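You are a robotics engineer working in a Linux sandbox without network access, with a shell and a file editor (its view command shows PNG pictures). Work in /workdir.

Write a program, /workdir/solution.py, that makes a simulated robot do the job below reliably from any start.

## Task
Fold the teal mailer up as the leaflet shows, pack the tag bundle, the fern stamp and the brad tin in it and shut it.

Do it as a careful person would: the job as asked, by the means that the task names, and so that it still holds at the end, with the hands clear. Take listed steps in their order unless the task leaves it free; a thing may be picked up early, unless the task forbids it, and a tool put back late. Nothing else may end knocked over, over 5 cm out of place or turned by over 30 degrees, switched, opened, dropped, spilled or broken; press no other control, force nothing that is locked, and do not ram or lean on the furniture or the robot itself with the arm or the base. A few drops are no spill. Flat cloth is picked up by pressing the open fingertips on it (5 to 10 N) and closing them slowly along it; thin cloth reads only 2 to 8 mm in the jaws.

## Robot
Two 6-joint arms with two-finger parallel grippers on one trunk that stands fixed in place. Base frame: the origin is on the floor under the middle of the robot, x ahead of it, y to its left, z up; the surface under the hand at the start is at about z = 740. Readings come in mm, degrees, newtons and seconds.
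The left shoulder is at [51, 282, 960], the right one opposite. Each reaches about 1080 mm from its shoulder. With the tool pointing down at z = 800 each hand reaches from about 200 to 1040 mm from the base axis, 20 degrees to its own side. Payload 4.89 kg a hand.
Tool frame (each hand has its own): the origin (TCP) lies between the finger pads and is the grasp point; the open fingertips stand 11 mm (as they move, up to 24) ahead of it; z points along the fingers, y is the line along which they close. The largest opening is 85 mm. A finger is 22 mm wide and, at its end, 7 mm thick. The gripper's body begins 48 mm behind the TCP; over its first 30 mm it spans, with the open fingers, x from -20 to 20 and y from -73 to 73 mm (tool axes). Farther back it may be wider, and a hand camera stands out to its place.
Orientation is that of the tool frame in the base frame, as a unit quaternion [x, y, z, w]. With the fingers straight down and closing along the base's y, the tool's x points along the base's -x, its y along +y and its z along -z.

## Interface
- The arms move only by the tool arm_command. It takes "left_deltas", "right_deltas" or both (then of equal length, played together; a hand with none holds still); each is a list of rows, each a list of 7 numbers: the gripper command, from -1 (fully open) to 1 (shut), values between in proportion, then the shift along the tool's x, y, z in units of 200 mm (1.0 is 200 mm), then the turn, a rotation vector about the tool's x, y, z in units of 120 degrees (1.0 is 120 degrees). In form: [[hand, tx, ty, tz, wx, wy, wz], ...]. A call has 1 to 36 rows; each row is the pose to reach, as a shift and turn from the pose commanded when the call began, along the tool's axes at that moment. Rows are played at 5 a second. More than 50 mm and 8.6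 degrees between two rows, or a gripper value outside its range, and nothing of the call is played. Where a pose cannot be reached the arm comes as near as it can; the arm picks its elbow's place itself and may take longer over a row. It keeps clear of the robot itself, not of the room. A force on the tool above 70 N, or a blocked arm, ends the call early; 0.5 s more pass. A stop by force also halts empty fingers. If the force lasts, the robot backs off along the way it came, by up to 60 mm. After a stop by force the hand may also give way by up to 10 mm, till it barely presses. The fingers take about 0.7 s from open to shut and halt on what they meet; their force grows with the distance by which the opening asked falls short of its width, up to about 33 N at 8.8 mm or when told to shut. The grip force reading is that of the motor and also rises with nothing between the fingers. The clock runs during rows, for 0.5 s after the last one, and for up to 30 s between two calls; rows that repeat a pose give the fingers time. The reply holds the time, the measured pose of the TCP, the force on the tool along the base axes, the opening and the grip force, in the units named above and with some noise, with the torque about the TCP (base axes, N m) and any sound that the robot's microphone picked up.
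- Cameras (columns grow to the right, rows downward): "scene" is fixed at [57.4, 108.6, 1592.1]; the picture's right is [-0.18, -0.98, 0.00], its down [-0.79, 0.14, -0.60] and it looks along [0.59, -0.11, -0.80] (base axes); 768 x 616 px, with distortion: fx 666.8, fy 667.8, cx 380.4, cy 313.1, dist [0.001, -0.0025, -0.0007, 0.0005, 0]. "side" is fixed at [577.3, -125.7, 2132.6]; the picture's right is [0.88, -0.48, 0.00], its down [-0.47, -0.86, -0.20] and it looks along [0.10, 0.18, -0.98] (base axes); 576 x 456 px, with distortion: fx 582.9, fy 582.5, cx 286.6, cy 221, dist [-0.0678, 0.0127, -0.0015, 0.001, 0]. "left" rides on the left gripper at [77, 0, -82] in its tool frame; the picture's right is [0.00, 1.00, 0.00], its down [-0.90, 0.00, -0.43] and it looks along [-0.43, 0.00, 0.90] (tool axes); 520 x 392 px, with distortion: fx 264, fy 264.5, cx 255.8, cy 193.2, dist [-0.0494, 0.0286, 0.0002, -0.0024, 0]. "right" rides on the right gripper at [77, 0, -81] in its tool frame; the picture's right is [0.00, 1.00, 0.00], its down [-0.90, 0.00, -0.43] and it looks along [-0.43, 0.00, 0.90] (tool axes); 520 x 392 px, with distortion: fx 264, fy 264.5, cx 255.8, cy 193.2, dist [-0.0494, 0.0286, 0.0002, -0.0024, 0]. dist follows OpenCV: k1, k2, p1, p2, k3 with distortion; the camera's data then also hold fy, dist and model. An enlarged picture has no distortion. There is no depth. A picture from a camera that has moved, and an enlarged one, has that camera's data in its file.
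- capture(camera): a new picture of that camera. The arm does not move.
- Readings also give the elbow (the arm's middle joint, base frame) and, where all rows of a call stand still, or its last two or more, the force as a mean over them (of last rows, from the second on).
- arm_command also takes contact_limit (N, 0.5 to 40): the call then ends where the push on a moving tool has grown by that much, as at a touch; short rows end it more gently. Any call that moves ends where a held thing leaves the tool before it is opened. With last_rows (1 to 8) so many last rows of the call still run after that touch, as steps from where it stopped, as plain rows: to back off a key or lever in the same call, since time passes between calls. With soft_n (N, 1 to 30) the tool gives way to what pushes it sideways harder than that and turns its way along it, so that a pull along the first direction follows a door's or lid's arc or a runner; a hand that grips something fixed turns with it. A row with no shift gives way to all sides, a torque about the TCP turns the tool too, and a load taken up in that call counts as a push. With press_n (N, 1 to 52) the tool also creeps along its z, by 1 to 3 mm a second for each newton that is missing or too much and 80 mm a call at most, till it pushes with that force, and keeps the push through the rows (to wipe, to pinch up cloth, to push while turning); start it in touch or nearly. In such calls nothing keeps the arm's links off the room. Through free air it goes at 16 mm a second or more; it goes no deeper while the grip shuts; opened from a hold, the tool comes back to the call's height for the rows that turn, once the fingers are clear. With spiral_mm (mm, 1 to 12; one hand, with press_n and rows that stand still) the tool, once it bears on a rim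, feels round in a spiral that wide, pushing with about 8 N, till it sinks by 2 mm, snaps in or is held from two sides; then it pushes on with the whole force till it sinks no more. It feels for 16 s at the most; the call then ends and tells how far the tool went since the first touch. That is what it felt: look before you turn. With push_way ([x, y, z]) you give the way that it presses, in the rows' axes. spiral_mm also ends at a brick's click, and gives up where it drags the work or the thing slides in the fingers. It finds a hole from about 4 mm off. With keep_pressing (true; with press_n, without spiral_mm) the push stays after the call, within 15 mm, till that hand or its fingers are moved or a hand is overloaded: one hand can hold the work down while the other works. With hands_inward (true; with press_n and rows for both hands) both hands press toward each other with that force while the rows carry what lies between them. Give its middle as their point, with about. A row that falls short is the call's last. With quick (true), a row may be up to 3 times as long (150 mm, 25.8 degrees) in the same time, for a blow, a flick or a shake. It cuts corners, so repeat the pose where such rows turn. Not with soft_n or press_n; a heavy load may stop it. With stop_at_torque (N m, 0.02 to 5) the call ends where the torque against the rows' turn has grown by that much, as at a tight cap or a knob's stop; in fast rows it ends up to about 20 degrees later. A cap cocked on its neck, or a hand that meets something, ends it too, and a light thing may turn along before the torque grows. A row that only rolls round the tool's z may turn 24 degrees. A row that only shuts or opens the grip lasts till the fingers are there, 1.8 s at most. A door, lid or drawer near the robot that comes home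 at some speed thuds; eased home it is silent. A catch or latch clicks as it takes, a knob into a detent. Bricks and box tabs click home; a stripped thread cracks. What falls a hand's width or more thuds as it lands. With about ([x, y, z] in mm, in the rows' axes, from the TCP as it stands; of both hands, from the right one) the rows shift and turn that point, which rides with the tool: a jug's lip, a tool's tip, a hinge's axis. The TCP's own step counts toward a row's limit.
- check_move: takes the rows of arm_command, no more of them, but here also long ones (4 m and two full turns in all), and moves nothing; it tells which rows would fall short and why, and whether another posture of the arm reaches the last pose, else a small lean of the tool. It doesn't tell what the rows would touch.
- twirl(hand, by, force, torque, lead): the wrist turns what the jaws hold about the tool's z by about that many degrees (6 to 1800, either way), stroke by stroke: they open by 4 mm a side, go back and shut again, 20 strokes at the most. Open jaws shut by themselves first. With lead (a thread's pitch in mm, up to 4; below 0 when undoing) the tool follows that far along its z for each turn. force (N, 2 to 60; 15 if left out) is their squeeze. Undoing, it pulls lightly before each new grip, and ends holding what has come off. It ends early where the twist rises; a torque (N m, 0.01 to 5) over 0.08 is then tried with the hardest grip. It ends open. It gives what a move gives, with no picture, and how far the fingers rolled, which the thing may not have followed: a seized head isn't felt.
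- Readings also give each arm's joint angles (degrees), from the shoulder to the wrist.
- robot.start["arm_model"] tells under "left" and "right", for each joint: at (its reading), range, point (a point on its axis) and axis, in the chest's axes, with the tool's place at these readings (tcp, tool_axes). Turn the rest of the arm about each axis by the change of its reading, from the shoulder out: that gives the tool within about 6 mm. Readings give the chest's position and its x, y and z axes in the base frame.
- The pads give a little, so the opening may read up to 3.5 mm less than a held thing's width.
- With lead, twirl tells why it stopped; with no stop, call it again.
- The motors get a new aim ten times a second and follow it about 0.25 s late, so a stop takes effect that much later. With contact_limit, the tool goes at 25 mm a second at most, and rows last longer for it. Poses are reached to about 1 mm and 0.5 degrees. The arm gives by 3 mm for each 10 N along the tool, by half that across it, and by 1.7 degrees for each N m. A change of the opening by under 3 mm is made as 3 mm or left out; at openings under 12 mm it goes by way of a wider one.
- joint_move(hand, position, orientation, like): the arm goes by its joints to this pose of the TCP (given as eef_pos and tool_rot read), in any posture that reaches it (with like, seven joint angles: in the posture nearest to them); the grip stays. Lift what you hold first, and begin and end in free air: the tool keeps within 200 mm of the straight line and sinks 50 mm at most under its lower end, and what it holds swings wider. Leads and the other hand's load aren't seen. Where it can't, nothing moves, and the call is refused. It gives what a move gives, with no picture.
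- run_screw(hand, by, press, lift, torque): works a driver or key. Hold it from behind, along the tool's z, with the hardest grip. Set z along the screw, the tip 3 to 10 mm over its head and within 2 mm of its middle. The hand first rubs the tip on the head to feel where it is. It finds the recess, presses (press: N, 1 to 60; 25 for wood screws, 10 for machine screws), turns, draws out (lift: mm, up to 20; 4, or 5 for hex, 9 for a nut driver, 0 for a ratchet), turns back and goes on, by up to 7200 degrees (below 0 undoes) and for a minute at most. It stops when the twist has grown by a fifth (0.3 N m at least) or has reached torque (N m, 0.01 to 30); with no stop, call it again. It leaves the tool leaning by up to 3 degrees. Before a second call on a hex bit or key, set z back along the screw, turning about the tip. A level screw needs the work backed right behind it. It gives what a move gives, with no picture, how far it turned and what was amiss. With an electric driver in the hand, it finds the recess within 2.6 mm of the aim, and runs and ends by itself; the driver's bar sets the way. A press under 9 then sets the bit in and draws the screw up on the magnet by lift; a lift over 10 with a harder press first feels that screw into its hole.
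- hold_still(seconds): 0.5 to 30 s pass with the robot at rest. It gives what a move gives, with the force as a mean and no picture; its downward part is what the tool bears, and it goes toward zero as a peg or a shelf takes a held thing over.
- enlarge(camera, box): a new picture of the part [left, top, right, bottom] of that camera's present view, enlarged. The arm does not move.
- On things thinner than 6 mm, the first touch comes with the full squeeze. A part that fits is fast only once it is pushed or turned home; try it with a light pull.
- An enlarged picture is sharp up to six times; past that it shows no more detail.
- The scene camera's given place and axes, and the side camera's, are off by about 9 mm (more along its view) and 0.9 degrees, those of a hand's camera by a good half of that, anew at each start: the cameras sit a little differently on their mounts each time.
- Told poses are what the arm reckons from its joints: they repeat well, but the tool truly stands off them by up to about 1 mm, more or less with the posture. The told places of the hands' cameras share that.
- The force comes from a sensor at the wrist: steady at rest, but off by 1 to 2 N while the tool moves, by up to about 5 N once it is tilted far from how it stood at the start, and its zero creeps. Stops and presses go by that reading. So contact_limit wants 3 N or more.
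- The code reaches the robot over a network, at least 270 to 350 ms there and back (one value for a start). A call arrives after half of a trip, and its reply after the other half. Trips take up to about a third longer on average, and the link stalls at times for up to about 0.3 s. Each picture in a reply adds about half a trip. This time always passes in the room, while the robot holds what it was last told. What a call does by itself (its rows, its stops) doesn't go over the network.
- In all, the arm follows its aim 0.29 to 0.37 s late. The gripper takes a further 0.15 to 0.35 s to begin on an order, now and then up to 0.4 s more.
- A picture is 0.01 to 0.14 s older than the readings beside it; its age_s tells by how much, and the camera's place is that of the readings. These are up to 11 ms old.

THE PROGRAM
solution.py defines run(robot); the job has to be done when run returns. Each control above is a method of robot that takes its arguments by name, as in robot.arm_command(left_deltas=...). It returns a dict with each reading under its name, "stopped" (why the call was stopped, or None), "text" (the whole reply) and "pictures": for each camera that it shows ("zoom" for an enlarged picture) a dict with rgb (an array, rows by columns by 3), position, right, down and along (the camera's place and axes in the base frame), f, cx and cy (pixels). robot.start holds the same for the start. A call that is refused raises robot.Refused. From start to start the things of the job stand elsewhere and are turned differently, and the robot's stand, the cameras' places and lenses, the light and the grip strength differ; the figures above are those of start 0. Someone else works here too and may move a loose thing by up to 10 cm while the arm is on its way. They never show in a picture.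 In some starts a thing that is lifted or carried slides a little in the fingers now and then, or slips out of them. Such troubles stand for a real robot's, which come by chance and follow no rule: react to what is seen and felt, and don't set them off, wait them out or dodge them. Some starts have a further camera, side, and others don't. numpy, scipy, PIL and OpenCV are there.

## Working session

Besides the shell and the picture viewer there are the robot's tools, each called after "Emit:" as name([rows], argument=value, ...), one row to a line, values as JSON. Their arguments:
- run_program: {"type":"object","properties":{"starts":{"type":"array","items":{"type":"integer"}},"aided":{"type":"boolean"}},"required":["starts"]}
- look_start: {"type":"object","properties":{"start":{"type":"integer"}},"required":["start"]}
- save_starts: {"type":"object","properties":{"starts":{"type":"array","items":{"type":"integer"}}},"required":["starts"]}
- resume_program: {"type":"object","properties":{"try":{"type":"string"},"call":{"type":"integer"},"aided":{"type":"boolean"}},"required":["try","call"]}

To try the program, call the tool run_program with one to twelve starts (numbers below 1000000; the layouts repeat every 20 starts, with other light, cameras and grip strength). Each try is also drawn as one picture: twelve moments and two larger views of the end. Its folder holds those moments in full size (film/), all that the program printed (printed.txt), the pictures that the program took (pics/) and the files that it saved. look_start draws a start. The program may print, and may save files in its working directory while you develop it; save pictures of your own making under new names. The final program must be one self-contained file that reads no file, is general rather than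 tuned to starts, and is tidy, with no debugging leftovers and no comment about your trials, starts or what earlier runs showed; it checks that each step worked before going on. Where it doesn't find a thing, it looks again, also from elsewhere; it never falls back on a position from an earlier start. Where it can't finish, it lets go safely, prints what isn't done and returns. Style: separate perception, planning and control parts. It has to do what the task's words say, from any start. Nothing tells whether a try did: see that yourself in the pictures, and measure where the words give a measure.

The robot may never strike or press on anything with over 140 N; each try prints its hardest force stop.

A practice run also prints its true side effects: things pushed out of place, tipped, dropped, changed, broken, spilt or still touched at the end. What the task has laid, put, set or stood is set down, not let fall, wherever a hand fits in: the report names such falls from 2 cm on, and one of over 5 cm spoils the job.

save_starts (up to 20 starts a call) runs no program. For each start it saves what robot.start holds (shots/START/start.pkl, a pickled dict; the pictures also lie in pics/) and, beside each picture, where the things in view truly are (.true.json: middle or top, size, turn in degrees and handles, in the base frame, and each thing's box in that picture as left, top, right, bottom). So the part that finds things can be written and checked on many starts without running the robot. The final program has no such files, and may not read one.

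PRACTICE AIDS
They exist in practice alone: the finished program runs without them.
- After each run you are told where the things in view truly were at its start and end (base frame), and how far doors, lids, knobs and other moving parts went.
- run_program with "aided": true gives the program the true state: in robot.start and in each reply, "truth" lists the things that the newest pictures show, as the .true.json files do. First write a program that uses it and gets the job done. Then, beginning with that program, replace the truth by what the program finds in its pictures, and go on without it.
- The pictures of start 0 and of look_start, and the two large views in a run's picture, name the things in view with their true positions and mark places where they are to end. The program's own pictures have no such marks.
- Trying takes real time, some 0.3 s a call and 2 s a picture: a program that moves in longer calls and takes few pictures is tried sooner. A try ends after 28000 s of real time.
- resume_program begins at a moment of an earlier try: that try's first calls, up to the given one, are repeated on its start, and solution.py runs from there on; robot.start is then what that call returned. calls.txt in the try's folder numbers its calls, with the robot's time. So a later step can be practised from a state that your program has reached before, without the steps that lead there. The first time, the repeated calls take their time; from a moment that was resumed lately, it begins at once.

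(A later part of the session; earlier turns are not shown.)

Emit:
run_program(starts=[52,53,54,55,56,57,58,59,62,64,68,70], aided=true)

```text
start 52: the program ran to its end; ended at 1661 s after 652 calls; force stops 0; side effects: none; picture: runs/066_start52/film.png
truly, at the start (base frame, mm): teal mailer middle [544.0, 195.0, 741.0], turned -36.0 degrees; tag bundle middle [848.0, -159.0, 748.0], turned -147.0 degrees; teal mailer inside top [546.0, 198.0, 743.0], turned -36.0 degrees; fern stamp middle [808.0, 9.0, 748.0], turned -70.0 degrees; brad tin middle [681.0, -74.0, 748.0], turned -47.0 degrees; teal mailer lid middle [643.0, 331.0, 741.0], turned to -0.0 degrees (shut 90.0, open 0.0); teal mailer tuck flap middle [690.0, 395.0, 741.0], turned to -0.0 degrees (shut 90.0, open 0.0); teal mailer left lid wing middle [561.0, 390.0, 741.0], turned to 0.0 degrees (shut 90.0, open 0.0); teal mailer back wall middle [594.0, 264.0, 741.0], turned to -0.0 degrees (shut 90.0, open 0.0); teal mailer right lid wing middle [725.0, 270.0, 741.0], turned to 0.0 degrees (shut 90.0, open 0.0); teal mailer left back ear middle [506.0, 326.0, 741.0], turned to 0.0 degrees (shut 90.0, open 0.0); teal mailer right back ear middle [680.0, 199.0, 741.0], turned to 0.0 degrees (shut 90.0, open 0.0); teal mailer left outer wall middle [445.0, 267.0, 741.0], turned to -0.0 degrees (shut 90.0, open 0.0); teal mailer right outer wall middle [642.0, 123.0, 741.0], turned to -0.0 degrees (shut 90.0, open 0.0); teal mailer left wall top middle [415.0, 289.0, 741.0], turned to -0.0 degrees (shut 90.0, open 0.0); teal mailer right wall top middle [672.0, 101.0, 741.0], turned to -0.0 degrees (shut 90.0, open 0.0)
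truly, at the end (base frame, mm): teal mailer right wall top middle [548.0, 94.0, 809.0], turned to 88.1 degrees (shut 90.0, open 0.0); teal mailer left wall top middle [486.0, 253.0, 809.0], turned to 89.8 degrees (shut 90.0, open 0.0); teal mailer left lid wing middle [491.0, 245.0, 782.0], turned to 92.7 degrees (shut 90.0, open 0.0); teal mailer right lid wing middle [547.0, 104.0, 782.0], turned to 92.0 degrees (shut 90.0, open 0.0); teal mailer lid middle [517.0, 174.0, 806.0], turned to 91.5 degrees (shut 90.0, open 0.0); teal mailer left outer wall middle [485.0, 256.0, 775.0], turned to 89.6 degrees (shut 90.0, open 0.0); teal mailer right outer wall middle [550.0, 91.0, 775.0], turned to 89.6 degrees (shut 90.0, open 0.0); teal mailer right inner wall middle [547.0, 98.0, 776.0], turned to 91.3 degrees (shut 90.0, open 0.0); teal mailer left inner wall middle [487.0, 249.0, 776.0], turned to 89.6 degrees (shut 90.0, open 0.0); teal mailer front wall middle [469.0, 155.0, 775.0], turned to 89.3 degrees (shut 90.0, open 0.0); teal mailer tuck flap middle [472.0, 156.0, 774.0], turned to 88.1 degrees (shut 90.0, open 0.0); teal mailer back wall middle [564.0, 192.0, 775.0], turned to 91.1 degrees (shut 90.0, open 0.0)
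truly, parts that move: teal mailer lid turns from 90 (shut) to 0 (open) degrees: -0 at the start, -2.2 to 91.5 on the way, 91.5 at the end; teal mailer tuck flap turns from 90 (shut) to 0 (open) degrees: -0 at the start, -1.1 to 113.5 on the way, 88.1 at the end; teal mailer left lid wing turns from 90 (shut) to 0 (open) degrees: 0 at the start, 0 to 162.3 on the way, 92.7 at the end; teal mailer back wall turns from 90 (shut) to 0 (open) degrees: -0 at the start, -0 to 91.1 on the way, 91.1 at the end; teal mailer right lid wing turns from 90 (shut) to 0 (open) degrees: 0 at the start, 0 to 161.3 on the way, 92 at the end; teal mailer left back ear turns from 90 (shut) to 0 (open) degrees: 0 at the start, 0 to 170 on the way, 89.5 at the end; teal mailer right back ear turns from 90 (shut) to 0 (open) degrees: 0 at the start, 0 to 169.2 on the way, 89.4 at the end; teal mailer left outer wall turns from 90 (shut) to 0 (open) degrees: -0 at the start, -0 to 90.4 on the way, 89.6 at the end
DONE

start 53: the program ran to its end; ended at 2027 s after 770 calls; force stops 0; side effects: none; picture: runs/066_start53/film.png
truly, at the start (base frame, mm): teal mailer middle [580.0, 102.0, 741.0], turned -42.0 degrees; tag bundle middle [836.0, -73.0, 748.0], turned -153.0 degrees; teal mailer inside top [583.0, 105.0, 743.0], turned -42.0 degrees; fern stamp middle [654.0, -94.0, 748.0], turned 26.0 degrees; brad tin middle [746.0, -175.0, 748.0], turned 73.0 degrees; teal mailer left lid wing middle [617.0, 295.0, 741.0], turned to 0.0 degrees (shut 90.0, open 0.0); teal mailer left back ear middle [556.0, 236.0, 741.0], turned to 0.0 degrees (shut 90.0, open 0.0); teal mailer lid middle [693.0, 227.0, 741.0], turned to -0.0 degrees (shut 90.0, open 0.0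); teal mailer back wall middle [637.0, 165.0, 741.0], turned to -0.0 degrees (shut 90.0, open 0.0); teal mailer tuck flap middle [746.0, 287.0, 741.0], turned to -0.0 degrees (shut 90.0, open 0.0); teal mailer left outer wall middle [489.0, 183.0, 741.0], turned to -0.0 degrees (shut 90.0, open 0.0); teal mailer left wall top middle [462.0, 208.0, 741.0], turned to -0.0 degrees (shut 90.0, open 0.0); teal mailer right lid wing middle [768.0, 159.0, 741.0], turned to 0.0 degrees (shut 90.0, open 0.0); teal mailer right front ear middle [604.0, -32.0, 741.0], turned to -0.0 degrees (shut 90.0, open 0.0); teal mailer left inner wall middle [435.0, 232.0, 741.0], turned to -0.0 degrees (shut 90.0, open 0.0); teal mailer right back ear middle [716.0, 92.0, 741.0], turned to 0.0 degrees (shut 90.0, open 0.0)
truly, at the end (base frame, mm): teal mailer middle [576.0, 150.0, 741.0], turned -60.0 degrees; teal mailer right wall top middle [619.0, 76.0, 809.0], turned to 89.7 degrees (shut 90.0, open 0.0); teal mailer left wall top middle [534.0, 224.0, 809.0], turned to 89.6 degrees (shut 90.0, open 0.0); teal mailer left lid wing middle [540.0, 218.0, 782.0], turned to 90.8 degrees (shut 90.0, open 0.0); teal mailer right lid wing middle [616.0, 85.0, 782.0], turned to 91.6 degrees (shut 90.0, open 0.0); teal mailer lid middle [577.0, 150.0, 806.0], turned to 91.5 degrees (shut 90.0, open 0.0); teal mailer left outer wall middle [532.0, 227.0, 775.0], turned to 89.6 degrees (shut 90.0, open 0.0); teal mailer right outer wall middle [620.0, 73.0, 775.0], turned to 89.6 degrees (shut 90.0, open 0.0); teal mailer left inner wall middle [536.0, 221.0, 776.0], turned to 89.8 degrees (shut 90.0, open 0.0); teal mailer right inner wall middle [617.0, 80.0, 776.0], turned to 89.7 degrees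 (shut 90.0, open 0.0); teal mailer left front ear middle [509.0, 210.0, 774.0], turned to 89.4 degrees (shut 90.0, open 0.0); teal mailer front wall middle [531.0, 124.0, 775.0], turned to 89.3 degrees (shut 90.0, open 0.0); teal mailer tuck flap middle [534.0, 126.0, 774.0], turned to 88.1 degrees (shut 90.0, open 0.0); teal mailer back wall middle [621.0, 176.0, 775.0], turned to 91.1 degrees (shut 90.0, open 0.0)
truly, parts that move: teal mailer left lid wing turns from 90 (shut) to 0 (open) degrees: 0 at the start, 0 to 162.3 on the way, 90.8 at the end; teal mailer left back ear turns from 90 (shut) to 0 (open) degrees: 0 at the start, 0 to 170.2 on the way, 89.4 at the end; teal mailer lid turns from 90 (shut) to 0 (open) degrees: -0 at the start, -2.1 to 91.5 on the way, 91.5 at the end; teal mailer back wall turns from 90 (shut) to 0 (open) degrees: -0 at the start, -0.1 to 91.1 on the way, 91.1 at the end; teal mailer tuck flap turns from 90 (shut) to 0 (open) degrees: -0 at the start, -1.2 to 113.4 on the way, 88.1 at the end; teal mailer left outer wall turns from 90 (shut) to 0 (open) degrees: -0 at the start, -0.1 to 90.4 on the way, 89.6 at the end; teal mailer left wall top turns from 90 (shut) to 0 (open) degrees: -0 at the start, -0.6 to 99.2 on the way, 89.6 at the end; teal mailer right lid wing turns from 90 (shut) to 0 (open) degrees: 0 at the start, 0 to 158.8 on the way, 91.6 at the end
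trouble with 'fold the front wall up': the flap's edge slipped off the fingertip
trouble with 'fold the front wall up': the flap's edge slipped off the fingertip
trouble with 'pack the fern stamp': the fingers missed the fern stamp
DONE

start 54: the program ran to its end; ended at 1837 s after 680 calls; force stops 0; side effects: none; picture: runs/066_start54/film.png
truly, at the start (base frame, mm): teal mailer middle [449.0, 206.0, 741.0], turned -28.0 degrees; tag bundle middle [728.0, -51.0, 748.0], turned -159.0 degrees; teal mailer inside top [451.0, 209.0, 743.0], turned -28.0 degrees; fern stamp middle [758.0, -180.0, 748.0], turned -131.0 degrees; brad tin middle [633.0, -158.0, 748.0], turned -60.0 degrees; teal mailer right lid wing middle [619.0, 305.0, 741.0], turned to 0.0 degrees (shut 90.0, open 0.0); teal mailer right back ear middle [584.0, 228.0, 741.0], turned to 0.0 degrees (shut 90.0, open 0.0); teal mailer lid middle [530.0, 354.0, 741.0], turned to -0.0 degrees (shut 90.0, open 0.0); teal mailer tuck flap middle [568.0, 424.0, 741.0], turned to -0.0 degrees (shut 90.0, open 0.0); teal mailer back wall middle [490.0, 281.0, 741.0], turned to -0.0 degrees (shut 90.0, open 0.0); teal mailer right front ear middle [504.0, 81.0, 741.0], turned to -0.0 degrees (shut 90.0, open 0.0); teal mailer right outer wall middle [557.0, 148.0, 741.0], turned to -0.0 degrees (shut 90.0, open 0.0); teal mailer right wall top middle [589.0, 130.0, 741.0], turned to -0.0 degrees (shut 90.0, open 0.0); teal mailer right inner wall middle [621.0, 113.0, 741.0], turned to -0.0 degrees (shut 90.0, open 0.0); teal mailer left lid wing middle [440.0, 402.0, 741.0], turned to 0.0 degrees (shut 90.0, open 0.0); teal mailer left back ear middle [395.0, 331.0, 741.0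], turned to 0.0 degrees (shut 90.0, open 0.0)
truly, at the end (base frame, mm): teal mailer right wall top middle [463.0, 129.0, 808.0], turned to 90.9 degrees (shut 90.0, open 0.0); teal mailer left wall top middle [451.0, 299.0, 809.0], turned to 89.9 degrees (shut 90.0, open 0.0); teal mailer right lid wing middle [465.0, 138.0, 782.0], turned to 91.8 degrees (shut 90.0, open 0.0); teal mailer lid middle [457.0, 214.0, 806.0], turned to 91.5 degrees (shut 90.0, open 0.0); teal mailer left lid wing middle [453.0, 290.0, 782.0], turned to 92.4 degrees (shut 90.0, open 0.0); teal mailer right outer wall middle [464.0, 126.0, 775.0], turned to 89.6 degrees (shut 90.0, open 0.0); teal mailer right inner wall middle [463.0, 133.0, 776.0], turned to 88.4 degrees (shut 90.0, open 0.0); teal mailer left outer wall middle [450.0, 303.0, 775.0], turned to 89.6 degrees (shut 90.0, open 0.0); teal mailer left inner wall middle [451.0, 296.0, 776.0], turned to 89.5 degrees (shut 90.0, open 0.0); teal mailer front wall middle [405.0, 210.0, 775.0], turned to 89.3 degrees (shut 90.0, open 0.0); teal mailer tuck flap middle [408.0, 211.0, 774.0], turned to 88.1 degrees (shut 90.0, open 0.0); teal mailer back wall middle [508.0, 218.0, 775.0], turned to 91.1 degrees (shut 90.0, open 0.0); door lever middle [467.0, 766.0, 1021.0], turned to -0.0 degrees (shut 0.0, open 40.0)
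truly, parts that move: teal mailer right lid wing turns from 90 (shut) to 0 (open) degrees: 0 at the start, -0.9 to 160.5 on the way, 91.8 at the end; teal mailer right back ear turns from 90 (shut) to 0 (open) degrees: 0 at the start, 0 to 172 on the way, 89.4 at the end; teal mailer lid turns from 90 (shut) to 0 (open) degrees: -0 at the start, -2.8 to 91.5 on the way, 91.5 at the end; teal mailer tuck flap turns from 90 (shut) to 0 (open) degrees: -0 at the start, -1.2 to 113.8 on the way, 88.1 at the end; teal mailer back wall turns from 90 (shut) to 0 (open) degrees: -0 at the start, -0 to 91.1 on the way, 91.1 at the end; teal mailer right front ear turns from 90 (shut) to 0 (open) degrees: -0 at the start, -47.5 to 146.6 on the way, 89.4 at the end; teal mailer right outer wall turns from 90 (shut) to 0 (open) degrees: -0 at the start, -0.2 to 90.4 on the way, 89.6 at the end; teal mailer right wall top turns from 90 (shut) to 0 (open) degrees: -0 at the start, -0 to 97 on the way, 90.9 at the end
trouble with 'pack the fern stamp': no free way for the right hand
trouble with 'pack the fern stamp': stopped in row 21 (right hand): the held thing left the tool; the commanded pose is now the measured one
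DONE

start 55: the program ran to its end; ended at 1597 s after 646 calls; force stops 0; side effects: none; picture: runs/066_start55/film.png
truly, at the start (base frame, mm): teal mailer middle [658.0, 119.0, 741.0], turned 46.0 degrees; tag bundle middle [898.0, -41.0, 748.0], turned 138.0 degrees; teal mailer inside top [655.0, 122.0, 743.0], turned 46.0 degrees; fern stamp middle [911.0, -165.0, 748.0], turned -111.0 degrees; brad tin middle [833.0, -213.0, 748.0], turned -80.0 degrees; teal mailer lid middle [538.0, 237.0, 741.0], turned to -0.0 degrees (shut 90.0, open 0.0); teal mailer right lid wing middle [609.0, 309.0, 741.0], turned to 0.0 degrees (shut 90.0, open 0.0); teal mailer back wall middle [597.0, 179.0, 741.0], turned to -0.0 degrees (shut 90.0, open 0.0); teal mailer tuck flap middle [481.0, 293.0, 741.0], turned to -0.0 degrees (shut 90.0, open 0.0); teal mailer right back ear middle [674.0, 254.0, 741.0], turned to 0.0 degrees (shut 90.0, open 0.0); teal mailer left lid wing middle [467.0, 164.0, 741.0], turned to 0.0 degrees (shut 90.0, open 0.0); teal mailer left back ear middle [523.0, 101.0, 741.0], turned to 0.0 degrees (shut 90.0, open 0.0); teal mailer right outer wall middle [744.0, 206.0, 741.0], turned to -0.0 degrees (shut 90.0, open 0.0); teal mailer right wall top middle [769.0, 232.0, 741.0], turned to -0.0 degrees (shut 90.0, open 0.0); teal mailer right inner wall middle [795.0, 258.0, 741.0], turned to -0.0 degrees (shut 90.0, open 0.0); teal mailer left outer wall middle [573.0, 32.0, 741.0], turned to -0.0 degrees (shut 90.0, open 0.0)
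truly, at the end (base frame, mm): teal mailer middle [565.0, 189.0, 741.0], turned -83.0 degrees; teal mailer left wall top middle [554.0, 274.0, 809.0], turned to 87.1 degrees (shut 90.0, open 0.0); teal mailer right wall top middle [575.0, 105.0, 809.0], turned to 86.8 degrees (shut 90.0, open 0.0); teal mailer left lid wing middle [557.0, 266.0, 782.0], turned to 90.6 degrees (shut 90.0, open 0.0); teal mailer right lid wing middle [575.0, 114.0, 782.0], turned to 93.3 degrees (shut 90.0, open 0.0); teal mailer lid middle [565.0, 189.0, 806.0], turned to 91.5 degrees (shut 90.0, open 0.0); teal mailer left outer wall middle [554.0, 277.0, 775.0], turned to 89.6 degrees (shut 90.0, open 0.0); teal mailer left inner wall middle [555.0, 270.0, 776.0], turned to 92.3 degrees (shut 90.0, open 0.0); teal mailer right outer wall middle [575.0, 101.0, 775.0], turned to 89.6 degrees (shut 90.0, open 0.0); teal mailer right inner wall middle [574.0, 108.0, 776.0], turned to 92.6 degrees (shut 90.0, open 0.0); teal mailer front wall middle [513.0, 183.0, 775.0], turned to 89.3 degrees (shut 90.0, open 0.0); teal mailer tuck flap middle [516.0, 183.0, 774.0], turned to 88.1 degrees (shut 90.0, open 0.0); teal mailer back wall middle [615.0, 195.0, 775.0], turned to 91.1 degrees (shut 90.0, open 0.0); door lever middle [573.0, 731.0, 1021.0], turned to -0.0 degrees (shut 0.0, open 40.0)
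truly, parts that move: teal mailer lid turns from 90 (shut) to 0 (open) degrees: -0 at the start, -4.3 to 91.5 on the way, 91.5 at the end; teal mailer right lid wing turns from 90 (shut) to 0 (open) degrees: 0 at the start, -2.5 to 163.7 on the way, 93.3 at the end; teal mailer back wall turns from 90 (shut) to 0 (open) degrees: -0 at the start, -0 to 91.1 on the way, 91.1 at the end; teal mailer tuck flap turns from 90 (shut) to 0 (open) degrees: -0 at the start, -1.3 to 116.3 on the way, 88.1 at the end; teal mailer right back ear turns from 90 (shut) to 0 (open) degrees: 0 at the start, 0 to 170.9 on the way, 89.4 at the end; teal mailer left lid wing turns from 90 (shut) to 0 (open) degrees: 0 at the start, -2.9 to 160.3 on the way, 90.6 at the end; teal mailer left back ear turns from 90 (shut) to 0 (open) degrees: 0 at the start, 0 to 166.6 on the way, 89.4 at the end; teal mailer right outer wall turns from 90 (shut) to 0 (open) degrees: -0 at the start, -0.2 to 90.4 on the way, 89.6 at the end
DONE

start 56: the program ran to its end; ended at 1701 s after 672 calls; force stops 0; side effects: none; picture: runs/066_start56/film.png
truly, at the start (base frame, mm): teal mailer middle [587.0, 16.0, 741.0], turned -42.0 degrees; tag bundle middle [813.0, -40.0, 748.0], turned -119.0 degrees; teal mailer inside top [589.0, 19.0, 743.0], turned -42.0 degrees; fern stamp middle [889.0, -111.0, 748.0], turned -36.0 degrees; brad tin middle [840.0, -223.0, 748.0], turned -110.0 degrees; teal mailer left back ear middle [562.0, 150.0, 741.0], turned to 0.0 degrees (shut 90.0, open 0.0); teal mailer left outer wall middle [496.0, 98.0, 741.0], turned to -0.0 degrees (shut 90.0, open 0.0); teal mailer left wall top middle [469.0, 122.0, 741.0], turned to -0.0 degrees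 (shut 90.0, open 0.0); teal mailer left inner wall middle [442.0, 146.0, 741.0], turned to -0.0 degrees (shut 90.0, open 0.0); teal mailer back wall middle [644.0, 79.0, 741.0], turned to -0.0 degrees (shut 90.0, open 0.0); teal mailer left lid wing middle [623.0, 209.0, 741.0], turned to 0.0 degrees (shut 90.0, open 0.0); teal mailer left front ear middle [451.0, 26.0, 741.0], turned to -0.0 degrees (shut 90.0, open 0.0); teal mailer lid middle [699.0, 141.0, 741.0], turned to -0.0 degrees (shut 90.0, open 0.0); teal mailer front wall middle [530.0, -47.0, 741.0], turned to 0.0 degrees (shut 90.0, open 0.0); teal mailer right back ear middle [722.0, 6.0, 741.0], turned to 0.0 degrees (shut 90.0, open 0.0); teal mailer tuck flap middle [753.0, 200.0, 741.0], turned to -0.0 degrees (shut 90.0, open 0.0)
truly, at the end (base frame, mm): teal mailer left wall top middle [590.0, 169.0, 809.0], turned to 88.4 degrees (shut 90.0, open 0.0); teal mailer right wall top middle [659.0, 13.0, 809.0], turned to 89.3 degrees (shut 90.0, open 0.0); teal mailer left lid wing middle [595.0, 162.0, 782.0], turned to 90.9 degrees (shut 90.0, open 0.0); teal mailer right lid wing middle [658.0, 21.0, 782.0], turned to 90.1 degrees (shut 90.0, open 0.0); teal mailer lid middle [625.0, 91.0, 806.0], turned to 91.5 degrees (shut 90.0, open 0.0); teal mailer left outer wall middle [589.0, 172.0, 775.0], turned to 89.6 degrees (shut 90.0, open 0.0); teal mailer right outer wall middle [661.0, 10.0, 775.0], turned to 89.6 degrees (shut 90.0, open 0.0); teal mailer left inner wall middle [592.0, 165.0, 776.0], turned to 91.0 degrees (shut 90.0, open 0.0); teal mailer right inner wall middle [658.0, 17.0, 776.0], turned to 90.1 degrees (shut 90.0, open 0.0); teal mailer front wall middle [577.0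, 70.0, 775.0], turned to 89.3 degrees (shut 90.0, open 0.0); teal mailer tuck flap middle [580.0, 71.0, 774.0], turned to 88.1 degrees (shut 90.0, open 0.0); teal mailer back wall middle [671.0, 112.0, 775.0], turned to 91.1 degrees (shut 90.0, open 0.0)
truly, parts that move: teal mailer left back ear turns from 90 (shut) to 0 (open) degrees: 0 at the start, 0 to 169.2 on the way, 89.5 at the end; teal mailer left outer wall turns from 90 (shut) to 0 (open) degrees: -0 at the start, -0 to 90.4 on the way, 89.6 at the end; teal mailer left wall top turns from 90 (shut) to 0 (open) degrees: -0 at the start, -0.1 to 98.8 on the way, 88.4 at the end; teal mailer left inner wall turns from 90 (shut) to 0 (open) degrees: -0 at the start, -0.1 to 109.2 on the way, 91 at the end; teal mailer back wall turns from 90 (shut) to 0 (open) degrees: -0 at the start, -0.1 to 91.1 on the way, 91.1 at the end; teal mailer left lid wing turns from 90 (shut) to 0 (open) degrees: 0 at the start, 0 to 161 on the way, 90.9 at the end; teal mailer left front ear turns from 90 (shut) to 0 (open) degrees: -0 at the start, -45.1 to 145.5 on the way, 89.5 at the end; teal mailer lid turns from 90 (shut) to 0 (open) degrees: -0 at the start, -1.7 to 91.5 on the way, 91.5 at the end
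DONE

start 57: the program ran to its end; ended at 1692 s after 662 calls; force stops 0; side effects: none; picture: runs/066_start57/film.png
truly, at the start (base frame, mm): teal mailer middle [719.0, 170.0, 741.0], turned -99.0 degrees; tag bundle middle [731.0, -199.0, 748.0], turned 58.0 degrees; teal mailer inside top [723.0, 170.0, 743.0], turned -99.0 degrees; fern stamp middle [786.0, -31.0, 748.0], turned -88.0 degrees; brad tin middle [585.0, -98.0, 748.0], turned 134.0 degrees; teal mailer front wall middle [635.0, 183.0, 741.0], turned to 0.0 degrees (shut 90.0, open 0.0); teal mailer left front ear middle [653.0, 289.0, 741.0], turned to -0.0 degrees (shut 90.0, open 0.0); teal mailer left outer wall middle [737.0, 291.0, 741.0], turned to -0.0 degrees (shut 90.0, open 0.0); teal mailer right inner wall middle [689.0, -22.0, 741.0], turned to -0.0 degrees (shut 90.0, open 0.0); teal mailer left wall top middle [743.0, 327.0, 741.0], turned to -0.0 degrees (shut 90.0, open 0.0); mailer leaflet middle [928.0, -234.0, 873.0], turned -91.0 degrees; teal mailer right front ear middle [620.0, 76.0, 741.0], turned to -0.0 degrees (shut 90.0, open 0.0); teal mailer right wall top middle [695.0, 13.0, 741.0], turned to -0.0 degrees (shut 90.0, open 0.0); teal mailer left inner wall middle [748.0, 363.0, 741.0], turned to -0.0 degrees (shut 90.0, open 0.0); teal mailer left back ear middle [818.0, 264.0, 741.0], turned to 0.0 degrees (shut 90.0, open 0.0); teal mailer back wall middle [803.0, 157.0, 741.0], turned to -0.0 degrees (shut 90.0, open 0.0)
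truly, at the end (base frame, mm): teal mailer right wall top middle [710.0, 80.0, 809.0], turned to 89.1 degrees (shut 90.0, open 0.0); teal mailer left wall top middle [626.0, 229.0, 809.0], turned to 89.4 degrees (shut 90.0, open 0.0); teal mailer right lid wing middle [707.0, 89.0, 782.0], turned to 91.6 degrees (shut 90.0, open 0.0); teal mailer lid middle [668.0, 155.0, 806.0], turned to 91.5 degrees (shut 90.0, open 0.0); teal mailer left lid wing middle [632.0, 222.0, 782.0], turned to 90.3 degrees (shut 90.0, open 0.0); teal mailer right outer wall middle [712.0, 77.0, 775.0], turned to 89.6 degrees (shut 90.0, open 0.0); teal mailer right inner wall middle [708.0, 84.0, 776.0], turned to 90.3 degrees (shut 90.0, open 0.0); teal mailer left outer wall middle [624.0, 232.0, 775.0], turned to 89.6 degrees (shut 90.0, open 0.0); teal mailer left inner wall middle [628.0, 225.0, 776.0], turned to 89.9 degrees (shut 90.0, open 0.0); teal mailer front wall middle [623.0, 129.0, 775.0], turned to 89.3 degrees (shut 90.0, open 0.0); teal mailer tuck flap middle [625.0, 130.0, 774.0], turned to 88.1 degrees (shut 90.0, open 0.0); teal mailer back wall middle [712.0, 180.0, 775.0], turned to 91.1 degrees (shut 90.0, open 0.0); mailer leaflet middle [928.0, -234.0, 873.0], turned -91.0 degrees
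truly, parts that move: teal mailer front wall turns from 90 (shut) to 0 (open) degrees: 0 at the start, 0 to 147.4 on the way, 89.3 at the end; teal mailer left front ear turns from 90 (shut) to 0 (open) degrees: -0 at the start, -28.9 to 147.2 on the way, 89.4 at the end; teal mailer left outer wall turns from 90 (shut) to 0 (open) degrees: -0 at the start, -0 to 90.4 on the way, 89.6 at the end; teal mailer right inner wall turns from 90 (shut) to 0 (open) degrees: -0 at the start, -0 to 110.6 on the way, 90.3 at the end; teal mailer left wall top turns from 90 (shut) to 0 (open) degrees: -0 at the start, -0.1 to 99.2 on the way, 89.4 at the end; teal mailer right front ear turns from 90 (shut) to 0 (open) degrees: -0 at the start, -28.9 to 146.7 on the way, 89.5 at the end; teal mailer right wall top turns from 90 (shut) to 0 (open) degrees: -0 at the start, -0 to 99.4 on the way, 89.1 at the end; teal mailer left inner wall turns from 90 (shut) to 0 (open) degrees: -0 at the start, -0 to 110.6 on the way, 89.9 at the end
trouble with 'pack the brad tin': stopped in row 9 (right hand): the held thing left the tool; the commanded pose is now the measured one
DONE

start 58: the program ran to its end; ended at 1430 s after 556 calls; force stops 0; side effects: none; picture: runs/066_start58/film.png
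truly, at the start (base frame, mm): teal mailer middle [414.0, 156.0, 741.0], turned -40.0 degrees; tag bundle middle [813.0, -110.0, 748.0], turned -41.0 degrees; teal mailer inside top [416.0, 159.0, 743.0], turned -40.0 degrees; fern stamp middle [630.0, -90.0, 748.0], turned 35.0 degrees; brad tin middle [676.0, -146.0, 748.0], turned -135.0 degrees; teal mailer tuck flap middle [574.0, 345.0, 741.0], turned to -0.0 degrees (shut 90.0, open 0.0); teal mailer right lid wing middle [600.0, 219.0, 741.0], turned to 0.0 degrees (shut 90.0, open 0.0); teal mailer lid middle [523.0, 285.0, 741.0], turned to -0.0 degrees (shut 90.0, open 0.0); teal mailer right inner wall middle [562.0, 30.0, 741.0], turned to -0.0 degrees (shut 90.0, open 0.0); teal mailer back wall middle [469.0, 221.0, 741.0], turned to -0.0 degrees (shut 90.0, open 0.0); teal mailer right back ear middle [550.0, 150.0, 741.0], turned to 0.0 degrees (shut 90.0, open 0.0); teal mailer left lid wing middle [445.0, 350.0, 741.0], turned to 0.0 degrees (shut 90.0, open 0.0); teal mailer right wall top middle [535.0, 53.0, 741.0], turned to -0.0 degrees (shut 90.0, open 0.0); teal mailer left back ear middle [386.0, 289.0, 741.0], turned to 0.0 degrees (shut 90.0, open 0.0); teal mailer right front ear middle [442.0, 23.0, 741.0], turned to -0.0 degrees (shut 90.0, open 0.0); teal mailer right outer wall middle [507.0, 77.0, 741.0], turned to -0.0 degrees (shut 90.0, open 0.0)
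truly, at the end (base frame, mm): teal mailer middle [421.0, 188.0, 769.0], turned -102.0 degrees; tag bundle middle [813.0, -110.0, 748.0], turned -41.0 degrees; teal mailer inside top [425.0, 187.0, 768.0], turned -102.0 degrees; fern stamp middle [630.0, -90.0, 748.0], turned 35.0 degrees; brad tin middle [676.0, -146.0, 748.0], turned -135.0 degrees; teal mailer right front ear middle [395.0, 105.0, 815.0], turned to 86.8 degrees (shut 90.0, open 0.0); teal mailer left inner wall middle [477.0, 276.0, 828.0], turned to 69.0 degrees (shut 90.0, open 0.0); teal mailer right inner wall middle [418.0, 31.0, 814.0], turned to 29.4 degrees (shut 90.0, open 0.0); teal mailer left wall top middle [477.0, 308.0, 817.0], turned to 41.4 degrees (shut 90.0, open 0.0); teal mailer left front ear middle [430.0, 274.0, 815.0], turned to 87.1 degrees (shut 90.0, open 0.0); teal mailer front wall middle [393.0, 193.0, 826.0], turned to 84.5 degrees (shut 90.0, open 0.0); teal mailer left outer wall middle [457.0, 291.0, 792.0], turned to 52.4 degrees (shut 90.0, open 0.0); teal mailer right wall top middle [399.0, 34.0, 784.0], turned to 52.6 degrees (shut 90.0, open 0.0); teal mailer right outer wall middle [401.0, 68.0, 775.0], turned to 12.8 degrees (shut 90.0, open 0.0); teal mailer right back ear middle [478.0, 89.0, 764.0], turned to 88.9 degrees (shut 90.0, open 0.0); teal mailer left back ear middle [512.0, 256.0, 764.0], turned to 89.1 degrees (shut 90.0, open 0.0)
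truly, parts that move: teal mailer tuck flap turns from 90 (shut) to 0 (open) degrees: -0 at the start, -0 to 0.1 on the way, 0.1 at the end; teal mailer right lid wing turns from 90 (shut) to 0 (open) degrees: 0 at the start, 0 to 0.4 on the way, 0.3 at the end; teal mailer lid turns from 90 (shut) to 0 (open) degrees: -0 at the start, -0.5 to 0.5 on the way, 0.4 at the end; teal mailer right inner wall turns from 90 (shut) to 0 (open) degrees: -0 at the start, -0 to 110.6 on the way, 29.4 at the end; teal mailer back wall turns from 90 (shut) to 0 (open) degrees: -0 at the start, -4.8 to 83.7 on the way, 32.4 at the end; teal mailer right back ear turns from 90 (shut) to 0 (open) degrees: 0 at the start, 0 to 169.7 on the way, 88.9 at the end; teal mailer left lid wing turns from 90 (shut) to 0 (open) degrees: 0 at the start, 0 to 0.9 on the way, 0.8 at the end; teal mailer right wall top turns from 90 (shut) to 0 (open) degrees: -0 at the start, -0 to 112.2 on the way, 52.6 at the end
trouble with 'raise the back wall and roll a side wall in': the side wall's tab did not click home
trouble with 'raise the back wall and roll a side wall in': the mailer has moved
trouble with 'raise the back wall and roll a side wall in': the right hand closed to 32.8 mm, which is not the card
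trouble with 'raise the back wall and roll a side wall in': the mailer has moved
trouble with 'raise the back wall and roll a side wall in': the side wall's tab did not click home
ENDED Lost("'raise the back wall and roll a side wall in' keeps failing")

start 59: the program ran to its end; ended at 1188 s after 434 calls; force stops 0; side effects: none; picture: runs/066_start59/film.png
truly, at the start (base frame, mm): teal mailer middle [579.0, 223.0, 741.0], turned -44.0 degrees; tag bundle middle [842.0, -183.0, 748.0], turned 98.0 degrees; teal mailer inside top [581.0, 226.0, 743.0], turned -44.0 degrees; fern stamp middle [836.0, 56.0, 748.0], turned 41.0 degrees; brad tin middle [737.0, -157.0, 748.0], turned -60.0 degrees; teal mailer back wall middle [637.0, 285.0, 741.0], turned to -0.0 degrees (shut 90.0, open 0.0); teal mailer lid middle [695.0, 345.0, 741.0], turned to -0.0 degrees (shut 90.0, open 0.0); teal mailer left back ear middle [558.0, 358.0, 741.0], turned to 0.0 degrees (shut 90.0, open 0.0); teal mailer right back ear middle [714.0, 210.0, 741.0], turned to 0.0 degrees (shut 90.0, open 0.0); teal mailer left lid wing middle [621.0, 415.0, 741.0], turned to 0.0 degrees (shut 90.0, open 0.0); teal mailer left outer wall middle [490.0, 307.0, 741.0], turned to -0.0 degrees (shut 90.0, open 0.0); teal mailer right lid wing middle [768.0, 275.0, 741.0], turned to 0.0 degrees (shut 90.0, open 0.0); teal mailer right outer wall middle [667.0, 139.0, 741.0], turned to -0.0 degrees (shut 90.0, open 0.0); teal mailer front wall middle [520.0, 162.0, 741.0], turned to 0.0 degrees (shut 90.0, open 0.0); teal mailer left wall top middle [464.0, 333.0, 741.0], turned to -0.0 degrees (shut 90.0, open 0.0); teal mailer tuck flap middle [750.0, 403.0,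 741.0], turned to -0.0 degrees (shut 90.0, open 0.0)
truly, at the end (base frame, mm): teal mailer middle [476.0, 218.0, 755.0], turned -60.0 degrees; tag bundle middle [842.0, -183.0, 748.0], turned 98.0 degrees; teal mailer inside top [480.0, 221.0, 755.0], turned -60.0 degrees; fern stamp middle [836.0, 56.0, 748.0], turned 41.0 degrees; brad tin middle [737.0, -157.0, 748.0], turned -60.0 degrees; teal mailer left inner wall middle [401.0, 379.0, 812.0], turned to 4.1 degrees (shut 90.0, open 0.0); teal mailer right inner wall middle [553.0, 110.0, 800.0], turned to 64.2 degrees (shut 90.0, open 0.0); teal mailer left wall top middle [410.0, 352.0, 790.0], turned to 4.7 degrees (shut 90.0, open 0.0); teal mailer right front ear middle [502.0, 134.0, 794.0], turned to 87.7 degrees (shut 90.0, open 0.0); teal mailer left front ear middle [416.0, 283.0, 794.0], turned to 86.1 degrees (shut 90.0, open 0.0); teal mailer right wall top middle [558.0, 88.0, 775.0], turned to 56.0 degrees (shut 90.0, open 0.0); teal mailer left outer wall middle [421.0, 322.0, 772.0], turned to 31.0 degrees (shut 90.0, open 0.0); teal mailer right back ear middle [590.0, 186.0, 764.0], turned to 88.9 degrees (shut 90.0, open 0.0); teal mailer right outer wall middle [539.0, 115.0, 763.0], turned to 14.9 degrees (shut 90.0, open 0.0); teal mailer front wall middle [440.0, 198.0, 801.0], turned to 89.4 degrees (shut 90.0, open 0.0); teal mailer left back ear middle [504.0, 333.0, 764.0], turned to 89.9 degrees (shut 90.0, open 0.0)
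truly, parts that move: teal mailer back wall turns from 90 (shut) to 0 (open) degrees: -0 at the start, -0 to 86.9 on the way, 15.4 at the end; teal mailer lid turns from 90 (shut) to 0 (open) degrees: -0 at the start, -0.6 to 0.2 on the way, -0.2 at the end; teal mailer left back ear turns from 90 (shut) to 0 (open) degrees: 0 at the start, 0 to 170.3 on the way, 89.9 at the end; teal mailer right back ear turns from 90 (shut) to 0 (open) degrees: 0 at the start, 0 to 168.1 on the way, 88.9 at the end; teal mailer left lid wing turns from 90 (shut) to 0 (open) degrees: 0 at the start, 0 to 0.1 on the way, 0.1 at the end; teal mailer left outer wall turns from 90 (shut) to 0 (open) degrees: -0 at the start, -0.2 to 84.9 on the way, 31 at the end; teal mailer right lid wing turns from 90 (shut) to 0 (open) degrees: 0 at the start, 0 to 0.1 on the way, 0 at the end; teal mailer right outer wall turns from 90 (shut) to 0 (open) degrees: -0 at the start, -0.2 to 90.4 on the way, 14.9 at the end
trouble with 'raise the back wall and roll a side wall in': the side wall's tab did not click home
trouble with 'raise the back wall and roll a side wall in': the mailer has moved
trouble with 'raise the back wall and roll a side wall in': the mailer has moved
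ENDED Lost('there is no room for the next step')

start 62: the program ran to its end; ended at 1530 s after 609 calls; force stops 0; side effects: none; picture: runs/066_start62/film.png
truly, at the start (base frame, mm): teal mailer middle [543.0, 150.0, 741.0], turned -21.0 degrees; tag bundle middle [816.0, -104.0, 748.0], turned 56.0 degrees; teal mailer inside top [545.0, 154.0, 743.0], turned -21.0 degrees; fern stamp middle [905.0, 7.0, 748.0], turned 88.0 degrees; brad tin middle [859.0, -204.0, 748.0], turned 42.0 degrees; teal mailer back wall middle [573.0, 230.0, 741.0], turned to -0.0 degrees (shut 90.0, open 0.0); teal mailer left back ear middle [472.0, 266.0, 741.0], turned to 0.0 degrees (shut 90.0, open 0.0); teal mailer left outer wall middle [429.0, 193.0, 741.0], turned to -0.0 degrees (shut 90.0, open 0.0); teal mailer front wall middle [513.0, 71.0, 741.0], turned to 0.0 degrees (shut 90.0, open 0.0); teal mailer left wall top middle [395.0, 206.0, 741.0], turned to -0.0 degrees (shut 90.0, open 0.0); teal mailer lid middle [603.0, 307.0, 741.0], turned to -0.0 degrees (shut 90.0, open 0.0); teal mailer left front ear middle [413.0, 110.0, 741.0], turned to -0.0 degrees (shut 90.0, open 0.0); teal mailer right back ear middle [673.0, 190.0, 741.0], turned to 0.0 degrees (shut 90.0, open 0.0); teal mailer left lid wing middle [508.0, 343.0, 741.0], turned to 0.0 degrees (shut 90.0, open 0.0); teal mailer right outer wall middle [657.0, 107.0, 741.0], turned to -0.0 degrees (shut 90.0, open 0.0); teal mailer left inner wall middle [361.0, 219.0, 741.0], turned to -0.0 degrees (shut 90.0, open 0.0)
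truly, at the end (base frame, mm): teal mailer right wall top middle [625.0, 54.0, 808.0], turned to 90.5 degrees (shut 90.0, open 0.0); teal mailer left wall top middle [548.0, 206.0, 809.0], turned to 88.5 degrees (shut 90.0, open 0.0); teal mailer right lid wing middle [622.0, 62.0, 782.0], turned to 91.6 degrees (shut 90.0, open 0.0); teal mailer lid middle [586.0, 130.0, 806.0], turned to 91.5 degrees (shut 90.0, open 0.0); teal mailer left lid wing middle [553.0, 199.0, 782.0], turned to 90.5 degrees (shut 90.0, open 0.0); teal mailer right outer wall middle [626.0, 51.0, 775.0], turned to 89.6 degrees (shut 90.0, open 0.0); teal mailer right inner wall middle [623.0, 57.0, 776.0], turned to 88.9 degrees (shut 90.0, open 0.0); teal mailer left outer wall middle [546.0, 209.0, 775.0], turned to 89.6 degrees (shut 90.0, open 0.0); teal mailer left inner wall middle [549.0, 202.0, 776.0], turned to 90.9 degrees (shut 90.0, open 0.0); teal mailer front wall middle [540.0, 106.0, 775.0], turned to 89.3 degrees (shut 90.0, open 0.0); teal mailer tuck flap middle [542.0, 108.0, 774.0], turned to 88.1 degrees (shut 90.0, open 0.0); teal mailer back wall middle [631.0, 153.0, 775.0], turned to 91.1 degrees (shut 90.0, open 0.0)
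truly, parts that move: teal mailer back wall turns from 90 (shut) to 0 (open) degrees: -0 at the start, -0.5 to 91.1 on the way, 91.1 at the end; teal mailer left back ear turns from 90 (shut) to 0 (open) degrees: 0 at the start, 0 to 171.1 on the way, 89.5 at the end; teal mailer left outer wall turns from 90 (shut) to 0 (open) degrees: -0 at the start, -0.2 to 90.4 on the way, 89.6 at the end; teal mailer front wall turns from 90 (shut) to 0 (open) degrees: 0 at the start, 0 to 151.2 on the way, 89.3 at the end; teal mailer left wall top turns from 90 (shut) to 0 (open) degrees: -0 at the start, -0.1 to 99.3 on the way, 88.5 at the end; teal mailer lid turns from 90 (shut) to 0 (open) degrees: -0 at the start, -3.3 to 91.5 on the way, 91.5 at the end; teal mailer left front ear turns from 90 (shut) to 0 (open) degrees: -0 at the start, -45.1 to 144.6 on the way, 89.5 at the end; teal mailer right back ear turns from 90 (shut) to 0 (open) degrees: 0 at the start, 0 to 171.2 on the way, 89.5 at the end
DONE

start 64: the program ran to its end; ended at 1007 s after 379 calls; force stops 0; side effects: none; picture: runs/066_start64/film.png
truly, at the start (base frame, mm): teal mailer middle [337.0, -216.0, 741.0], turned -63.0 degrees; tag bundle middle [404.0, -516.0, 748.0], turned -95.0 degrees; teal mailer inside top [340.0, -215.0, 743.0], turned -63.0 degrees; fern stamp middle [359.0, -612.0, 748.0], turned -32.0 degrees; brad tin middle [308.0, -544.0, 748.0], turned -75.0 degrees; teal mailer left lid wing middle [441.0, -50.0, 741.0], turned to 0.0 degrees (shut 90.0, open 0.0); teal mailer lid middle [487.0, -141.0, 741.0], turned to -0.0 degrees (shut 90.0, open 0.0); teal mailer tuck flap middle [558.0, -105.0, 741.0], turned to -0.0 degrees (shut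 90.0, open 0.0); teal mailer back wall middle [413.0, -178.0, 741.0], turned to -0.0 degrees (shut 90.0, open 0.0); teal mailer right inner wall middle [424.0, -391.0, 741.0], turned to -0.0 degrees (shut 90.0, open 0.0); teal mailer left back ear middle [363.0, -83.0, 741.0], turned to 0.0 degrees (shut 90.0, open 0.0); teal mailer right front ear middle [310.0, -350.0, 741.0], turned to -0.0 degrees (shut 90.0, open 0.0); teal mailer right wall top middle [408.0, -358.0, 741.0], turned to -0.0 degrees (shut 90.0, open 0.0); teal mailer right lid wing middle [532.0, -232.0, 741.0], turned to 0.0 degrees (shut 90.0, open 0.0); teal mailer right outer wall middle [391.0, -326.0, 741.0], turned to -0.0 degrees (shut 90.0, open 0.0); teal mailer right back ear middle [459.0, -275.0, 741.0], turned to 0.0 degrees (shut 90.0, open 0.0)
truly, at the end (base frame, mm): teal mailer middle [437.0, -175.0, 769.0], turned -39.0 degrees; tag bundle middle [404.0, -516.0, 748.0], turned -95.0 degrees; teal mailer inside top [439.0, -172.0, 768.0], turned -39.0 degrees; fern stamp middle [359.0, -612.0, 748.0], turned -32.0 degrees; brad tin middle [308.0, -544.0, 748.0], turned -75.0 degrees; teal mailer right front ear middle [498.0, -236.0, 812.0], turned to 86.6 degrees (shut 90.0, open 0.0); teal mailer right inner wall middle [564.0, -245.0, 811.0], turned to 58.2 degrees (shut 90.0, open 0.0); teal mailer left front ear middle [364.0, -127.0, 812.0], turned to 85.8 degrees (shut 90.0, open 0.0); teal mailer front wall middle [420.0, -196.0, 824.0], turned to 88.8 degrees (shut 90.0, open 0.0); teal mailer right wall top middle [563.0, -266.0, 783.0], turned to 44.9 degrees (shut 90.0, open 0.0); teal mailer right outer wall middle [533.0, -249.0, 775.0], turned to 12.8 degrees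 (shut 90.0, open 0.0); teal mailer left wall top middle [313.0, -75.0, 769.0], turned to 0.8 degrees (shut 90.0, open 0.0); teal mailer left outer wall middle [342.0, -98.0, 769.0], turned to 0.0 degrees (shut 90.0, open 0.0); teal mailer left inner wall middle [286.0, -52.0, 770.0], turned to -0.1 degrees (shut 90.0, open 0.0); teal mailer right back ear middle [550.0, -170.0, 764.0], turned to 89.5 degrees (shut 90.0, open 0.0); teal mailer left back ear middle [418.0, -62.0, 765.0], turned to 88.4 degrees (shut 90.0, open 0.0)
truly, parts that move: teal mailer left lid wing turns from 90 (shut) to 0 (open) degrees: 0 at the start, 0 to 0.1 on the way, 0.1 at the end; teal mailer lid turns from 90 (shut) to 0 (open) degrees: -0 at the start, -0.2 to 0.2 on the way, 0.1 at the end; teal mailer tuck flap turns from 90 (shut) to 0 (open) degrees: -0 at the start, -0 to -0 on the way, -0 at the end; teal mailer back wall turns from 90 (shut) to 0 (open) degrees: -0 at the start, -0 to 82.8 on the way, 31.5 at the end; teal mailer right inner wall turns from 90 (shut) to 0 (open) degrees: -0 at the start, -0 to 110.8 on the way, 58.2 at the end; teal mailer left back ear turns from 90 (shut) to 0 (open) degrees: 0 at the start, 0 to 168.3 on the way, 88.4 at the end; teal mailer right front ear turns from 90 (shut) to 0 (open) degrees: -0 at the start, -36 to 145.5 on the way, 86.6 at the end; teal mailer right wall top turns from 90 (shut) to 0 (open) degrees: -0 at the start, -0 to 88.4 on the way, 44.9 at the end
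trouble with 'raise the back wall and roll a side wall in': the side wall's tab did not click home
trouble with 'raise the back wall and roll a side wall in': the mailer has moved
trouble with 'raise the back wall and roll a side wall in': the mailer has moved
ENDED Lost('there is no room for the next step')

start 68: the program ran to its end; ended at 1817 s after 713 calls; force stops 0; side effects: none; picture: runs/066_start68/film.png
truly, at the start (base frame, mm): teal mailer middle [588.0, 190.0, 741.0], turned -33.0 degrees; tag bundle middle [902.0, -198.0, 748.0], turned -150.0 degrees; teal mailer inside top [591.0, 193.0, 743.0], turned -33.0 degrees; fern stamp middle [893.0, 62.0, 748.0], turned -24.0 degrees; brad tin middle [736.0, -53.0, 748.0], turned 82.0 degrees; teal mailer left lid wing middle [596.0, 386.0, 741.0], turned to 0.0 degrees (shut 90.0, open 0.0); teal mailer left back ear middle [544.0, 319.0, 741.0], turned to 0.0 degrees (shut 90.0, open 0.0); teal mailer right front ear middle [633.0, 61.0, 741.0], turned to -0.0 degrees (shut 90.0, open 0.0); teal mailer lid middle [681.0, 331.0, 741.0], turned to -0.0 degrees (shut 90.0, open 0.0); teal mailer back wall middle [635.0, 261.0, 741.0], turned to -0.0 degrees (shut 90.0, open 0.0); teal mailer left outer wall middle [486.0, 257.0, 741.0], turned to -0.0 degrees (shut 90.0, open 0.0); teal mailer left wall top middle [456.0, 277.0, 741.0], turned to -0.0 degrees (shut 90.0, open 0.0); teal mailer tuck flap middle [725.0, 397.0, 741.0], turned to -0.0 degrees (shut 90.0, open 0.0); teal mailer left inner wall middle [426.0, 296.0, 741.0], turned to -0.0 degrees (shut 90.0, open 0.0); teal mailer front wall middle [542.0, 119.0, 741.0], turned to 0.0 degrees (shut 90.0, open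 0.0); teal mailer right lid wing middle [766.0, 274.0, 741.0], turned to 0.0 degrees (shut 90.0, open 0.0)
truly, at the end (base frame, mm): teal mailer right wall top middle [588.0, 83.0, 809.0], turned to 89.1 degrees (shut 90.0, open 0.0); teal mailer left wall top middle [569.0, 253.0, 808.0], turned to 90.4 degrees (shut 90.0, open 0.0); teal mailer right lid wing middle [589.0, 92.0, 782.0], turned to 91.1 degrees (shut 90.0, open 0.0); teal mailer left lid wing middle [572.0, 244.0, 782.0], turned to 92.1 degrees (shut 90.0, open 0.0); teal mailer lid middle [579.0, 168.0, 806.0], turned to 91.5 degrees (shut 90.0, open 0.0); teal mailer right outer wall middle [588.0, 80.0, 775.0], turned to 89.6 degrees (shut 90.0, open 0.0); teal mailer left outer wall middle [569.0, 256.0, 775.0], turned to 89.6 degrees (shut 90.0, open 0.0); teal mailer right inner wall middle [588.0, 87.0, 776.0], turned to 90.3 degrees (shut 90.0, open 0.0); teal mailer left inner wall middle [570.0, 249.0, 776.0], turned to 88.9 degrees (shut 90.0, open 0.0); teal mailer front wall middle [527.0, 162.0, 775.0], turned to 89.3 degrees (shut 90.0, open 0.0); teal mailer tuck flap middle [530.0, 163.0, 774.0], turned to 88.1 degrees (shut 90.0, open 0.0); teal mailer back wall middle [629.0, 174.0, 775.0], turned to 91.1 degrees (shut 90.0, open 0.0)
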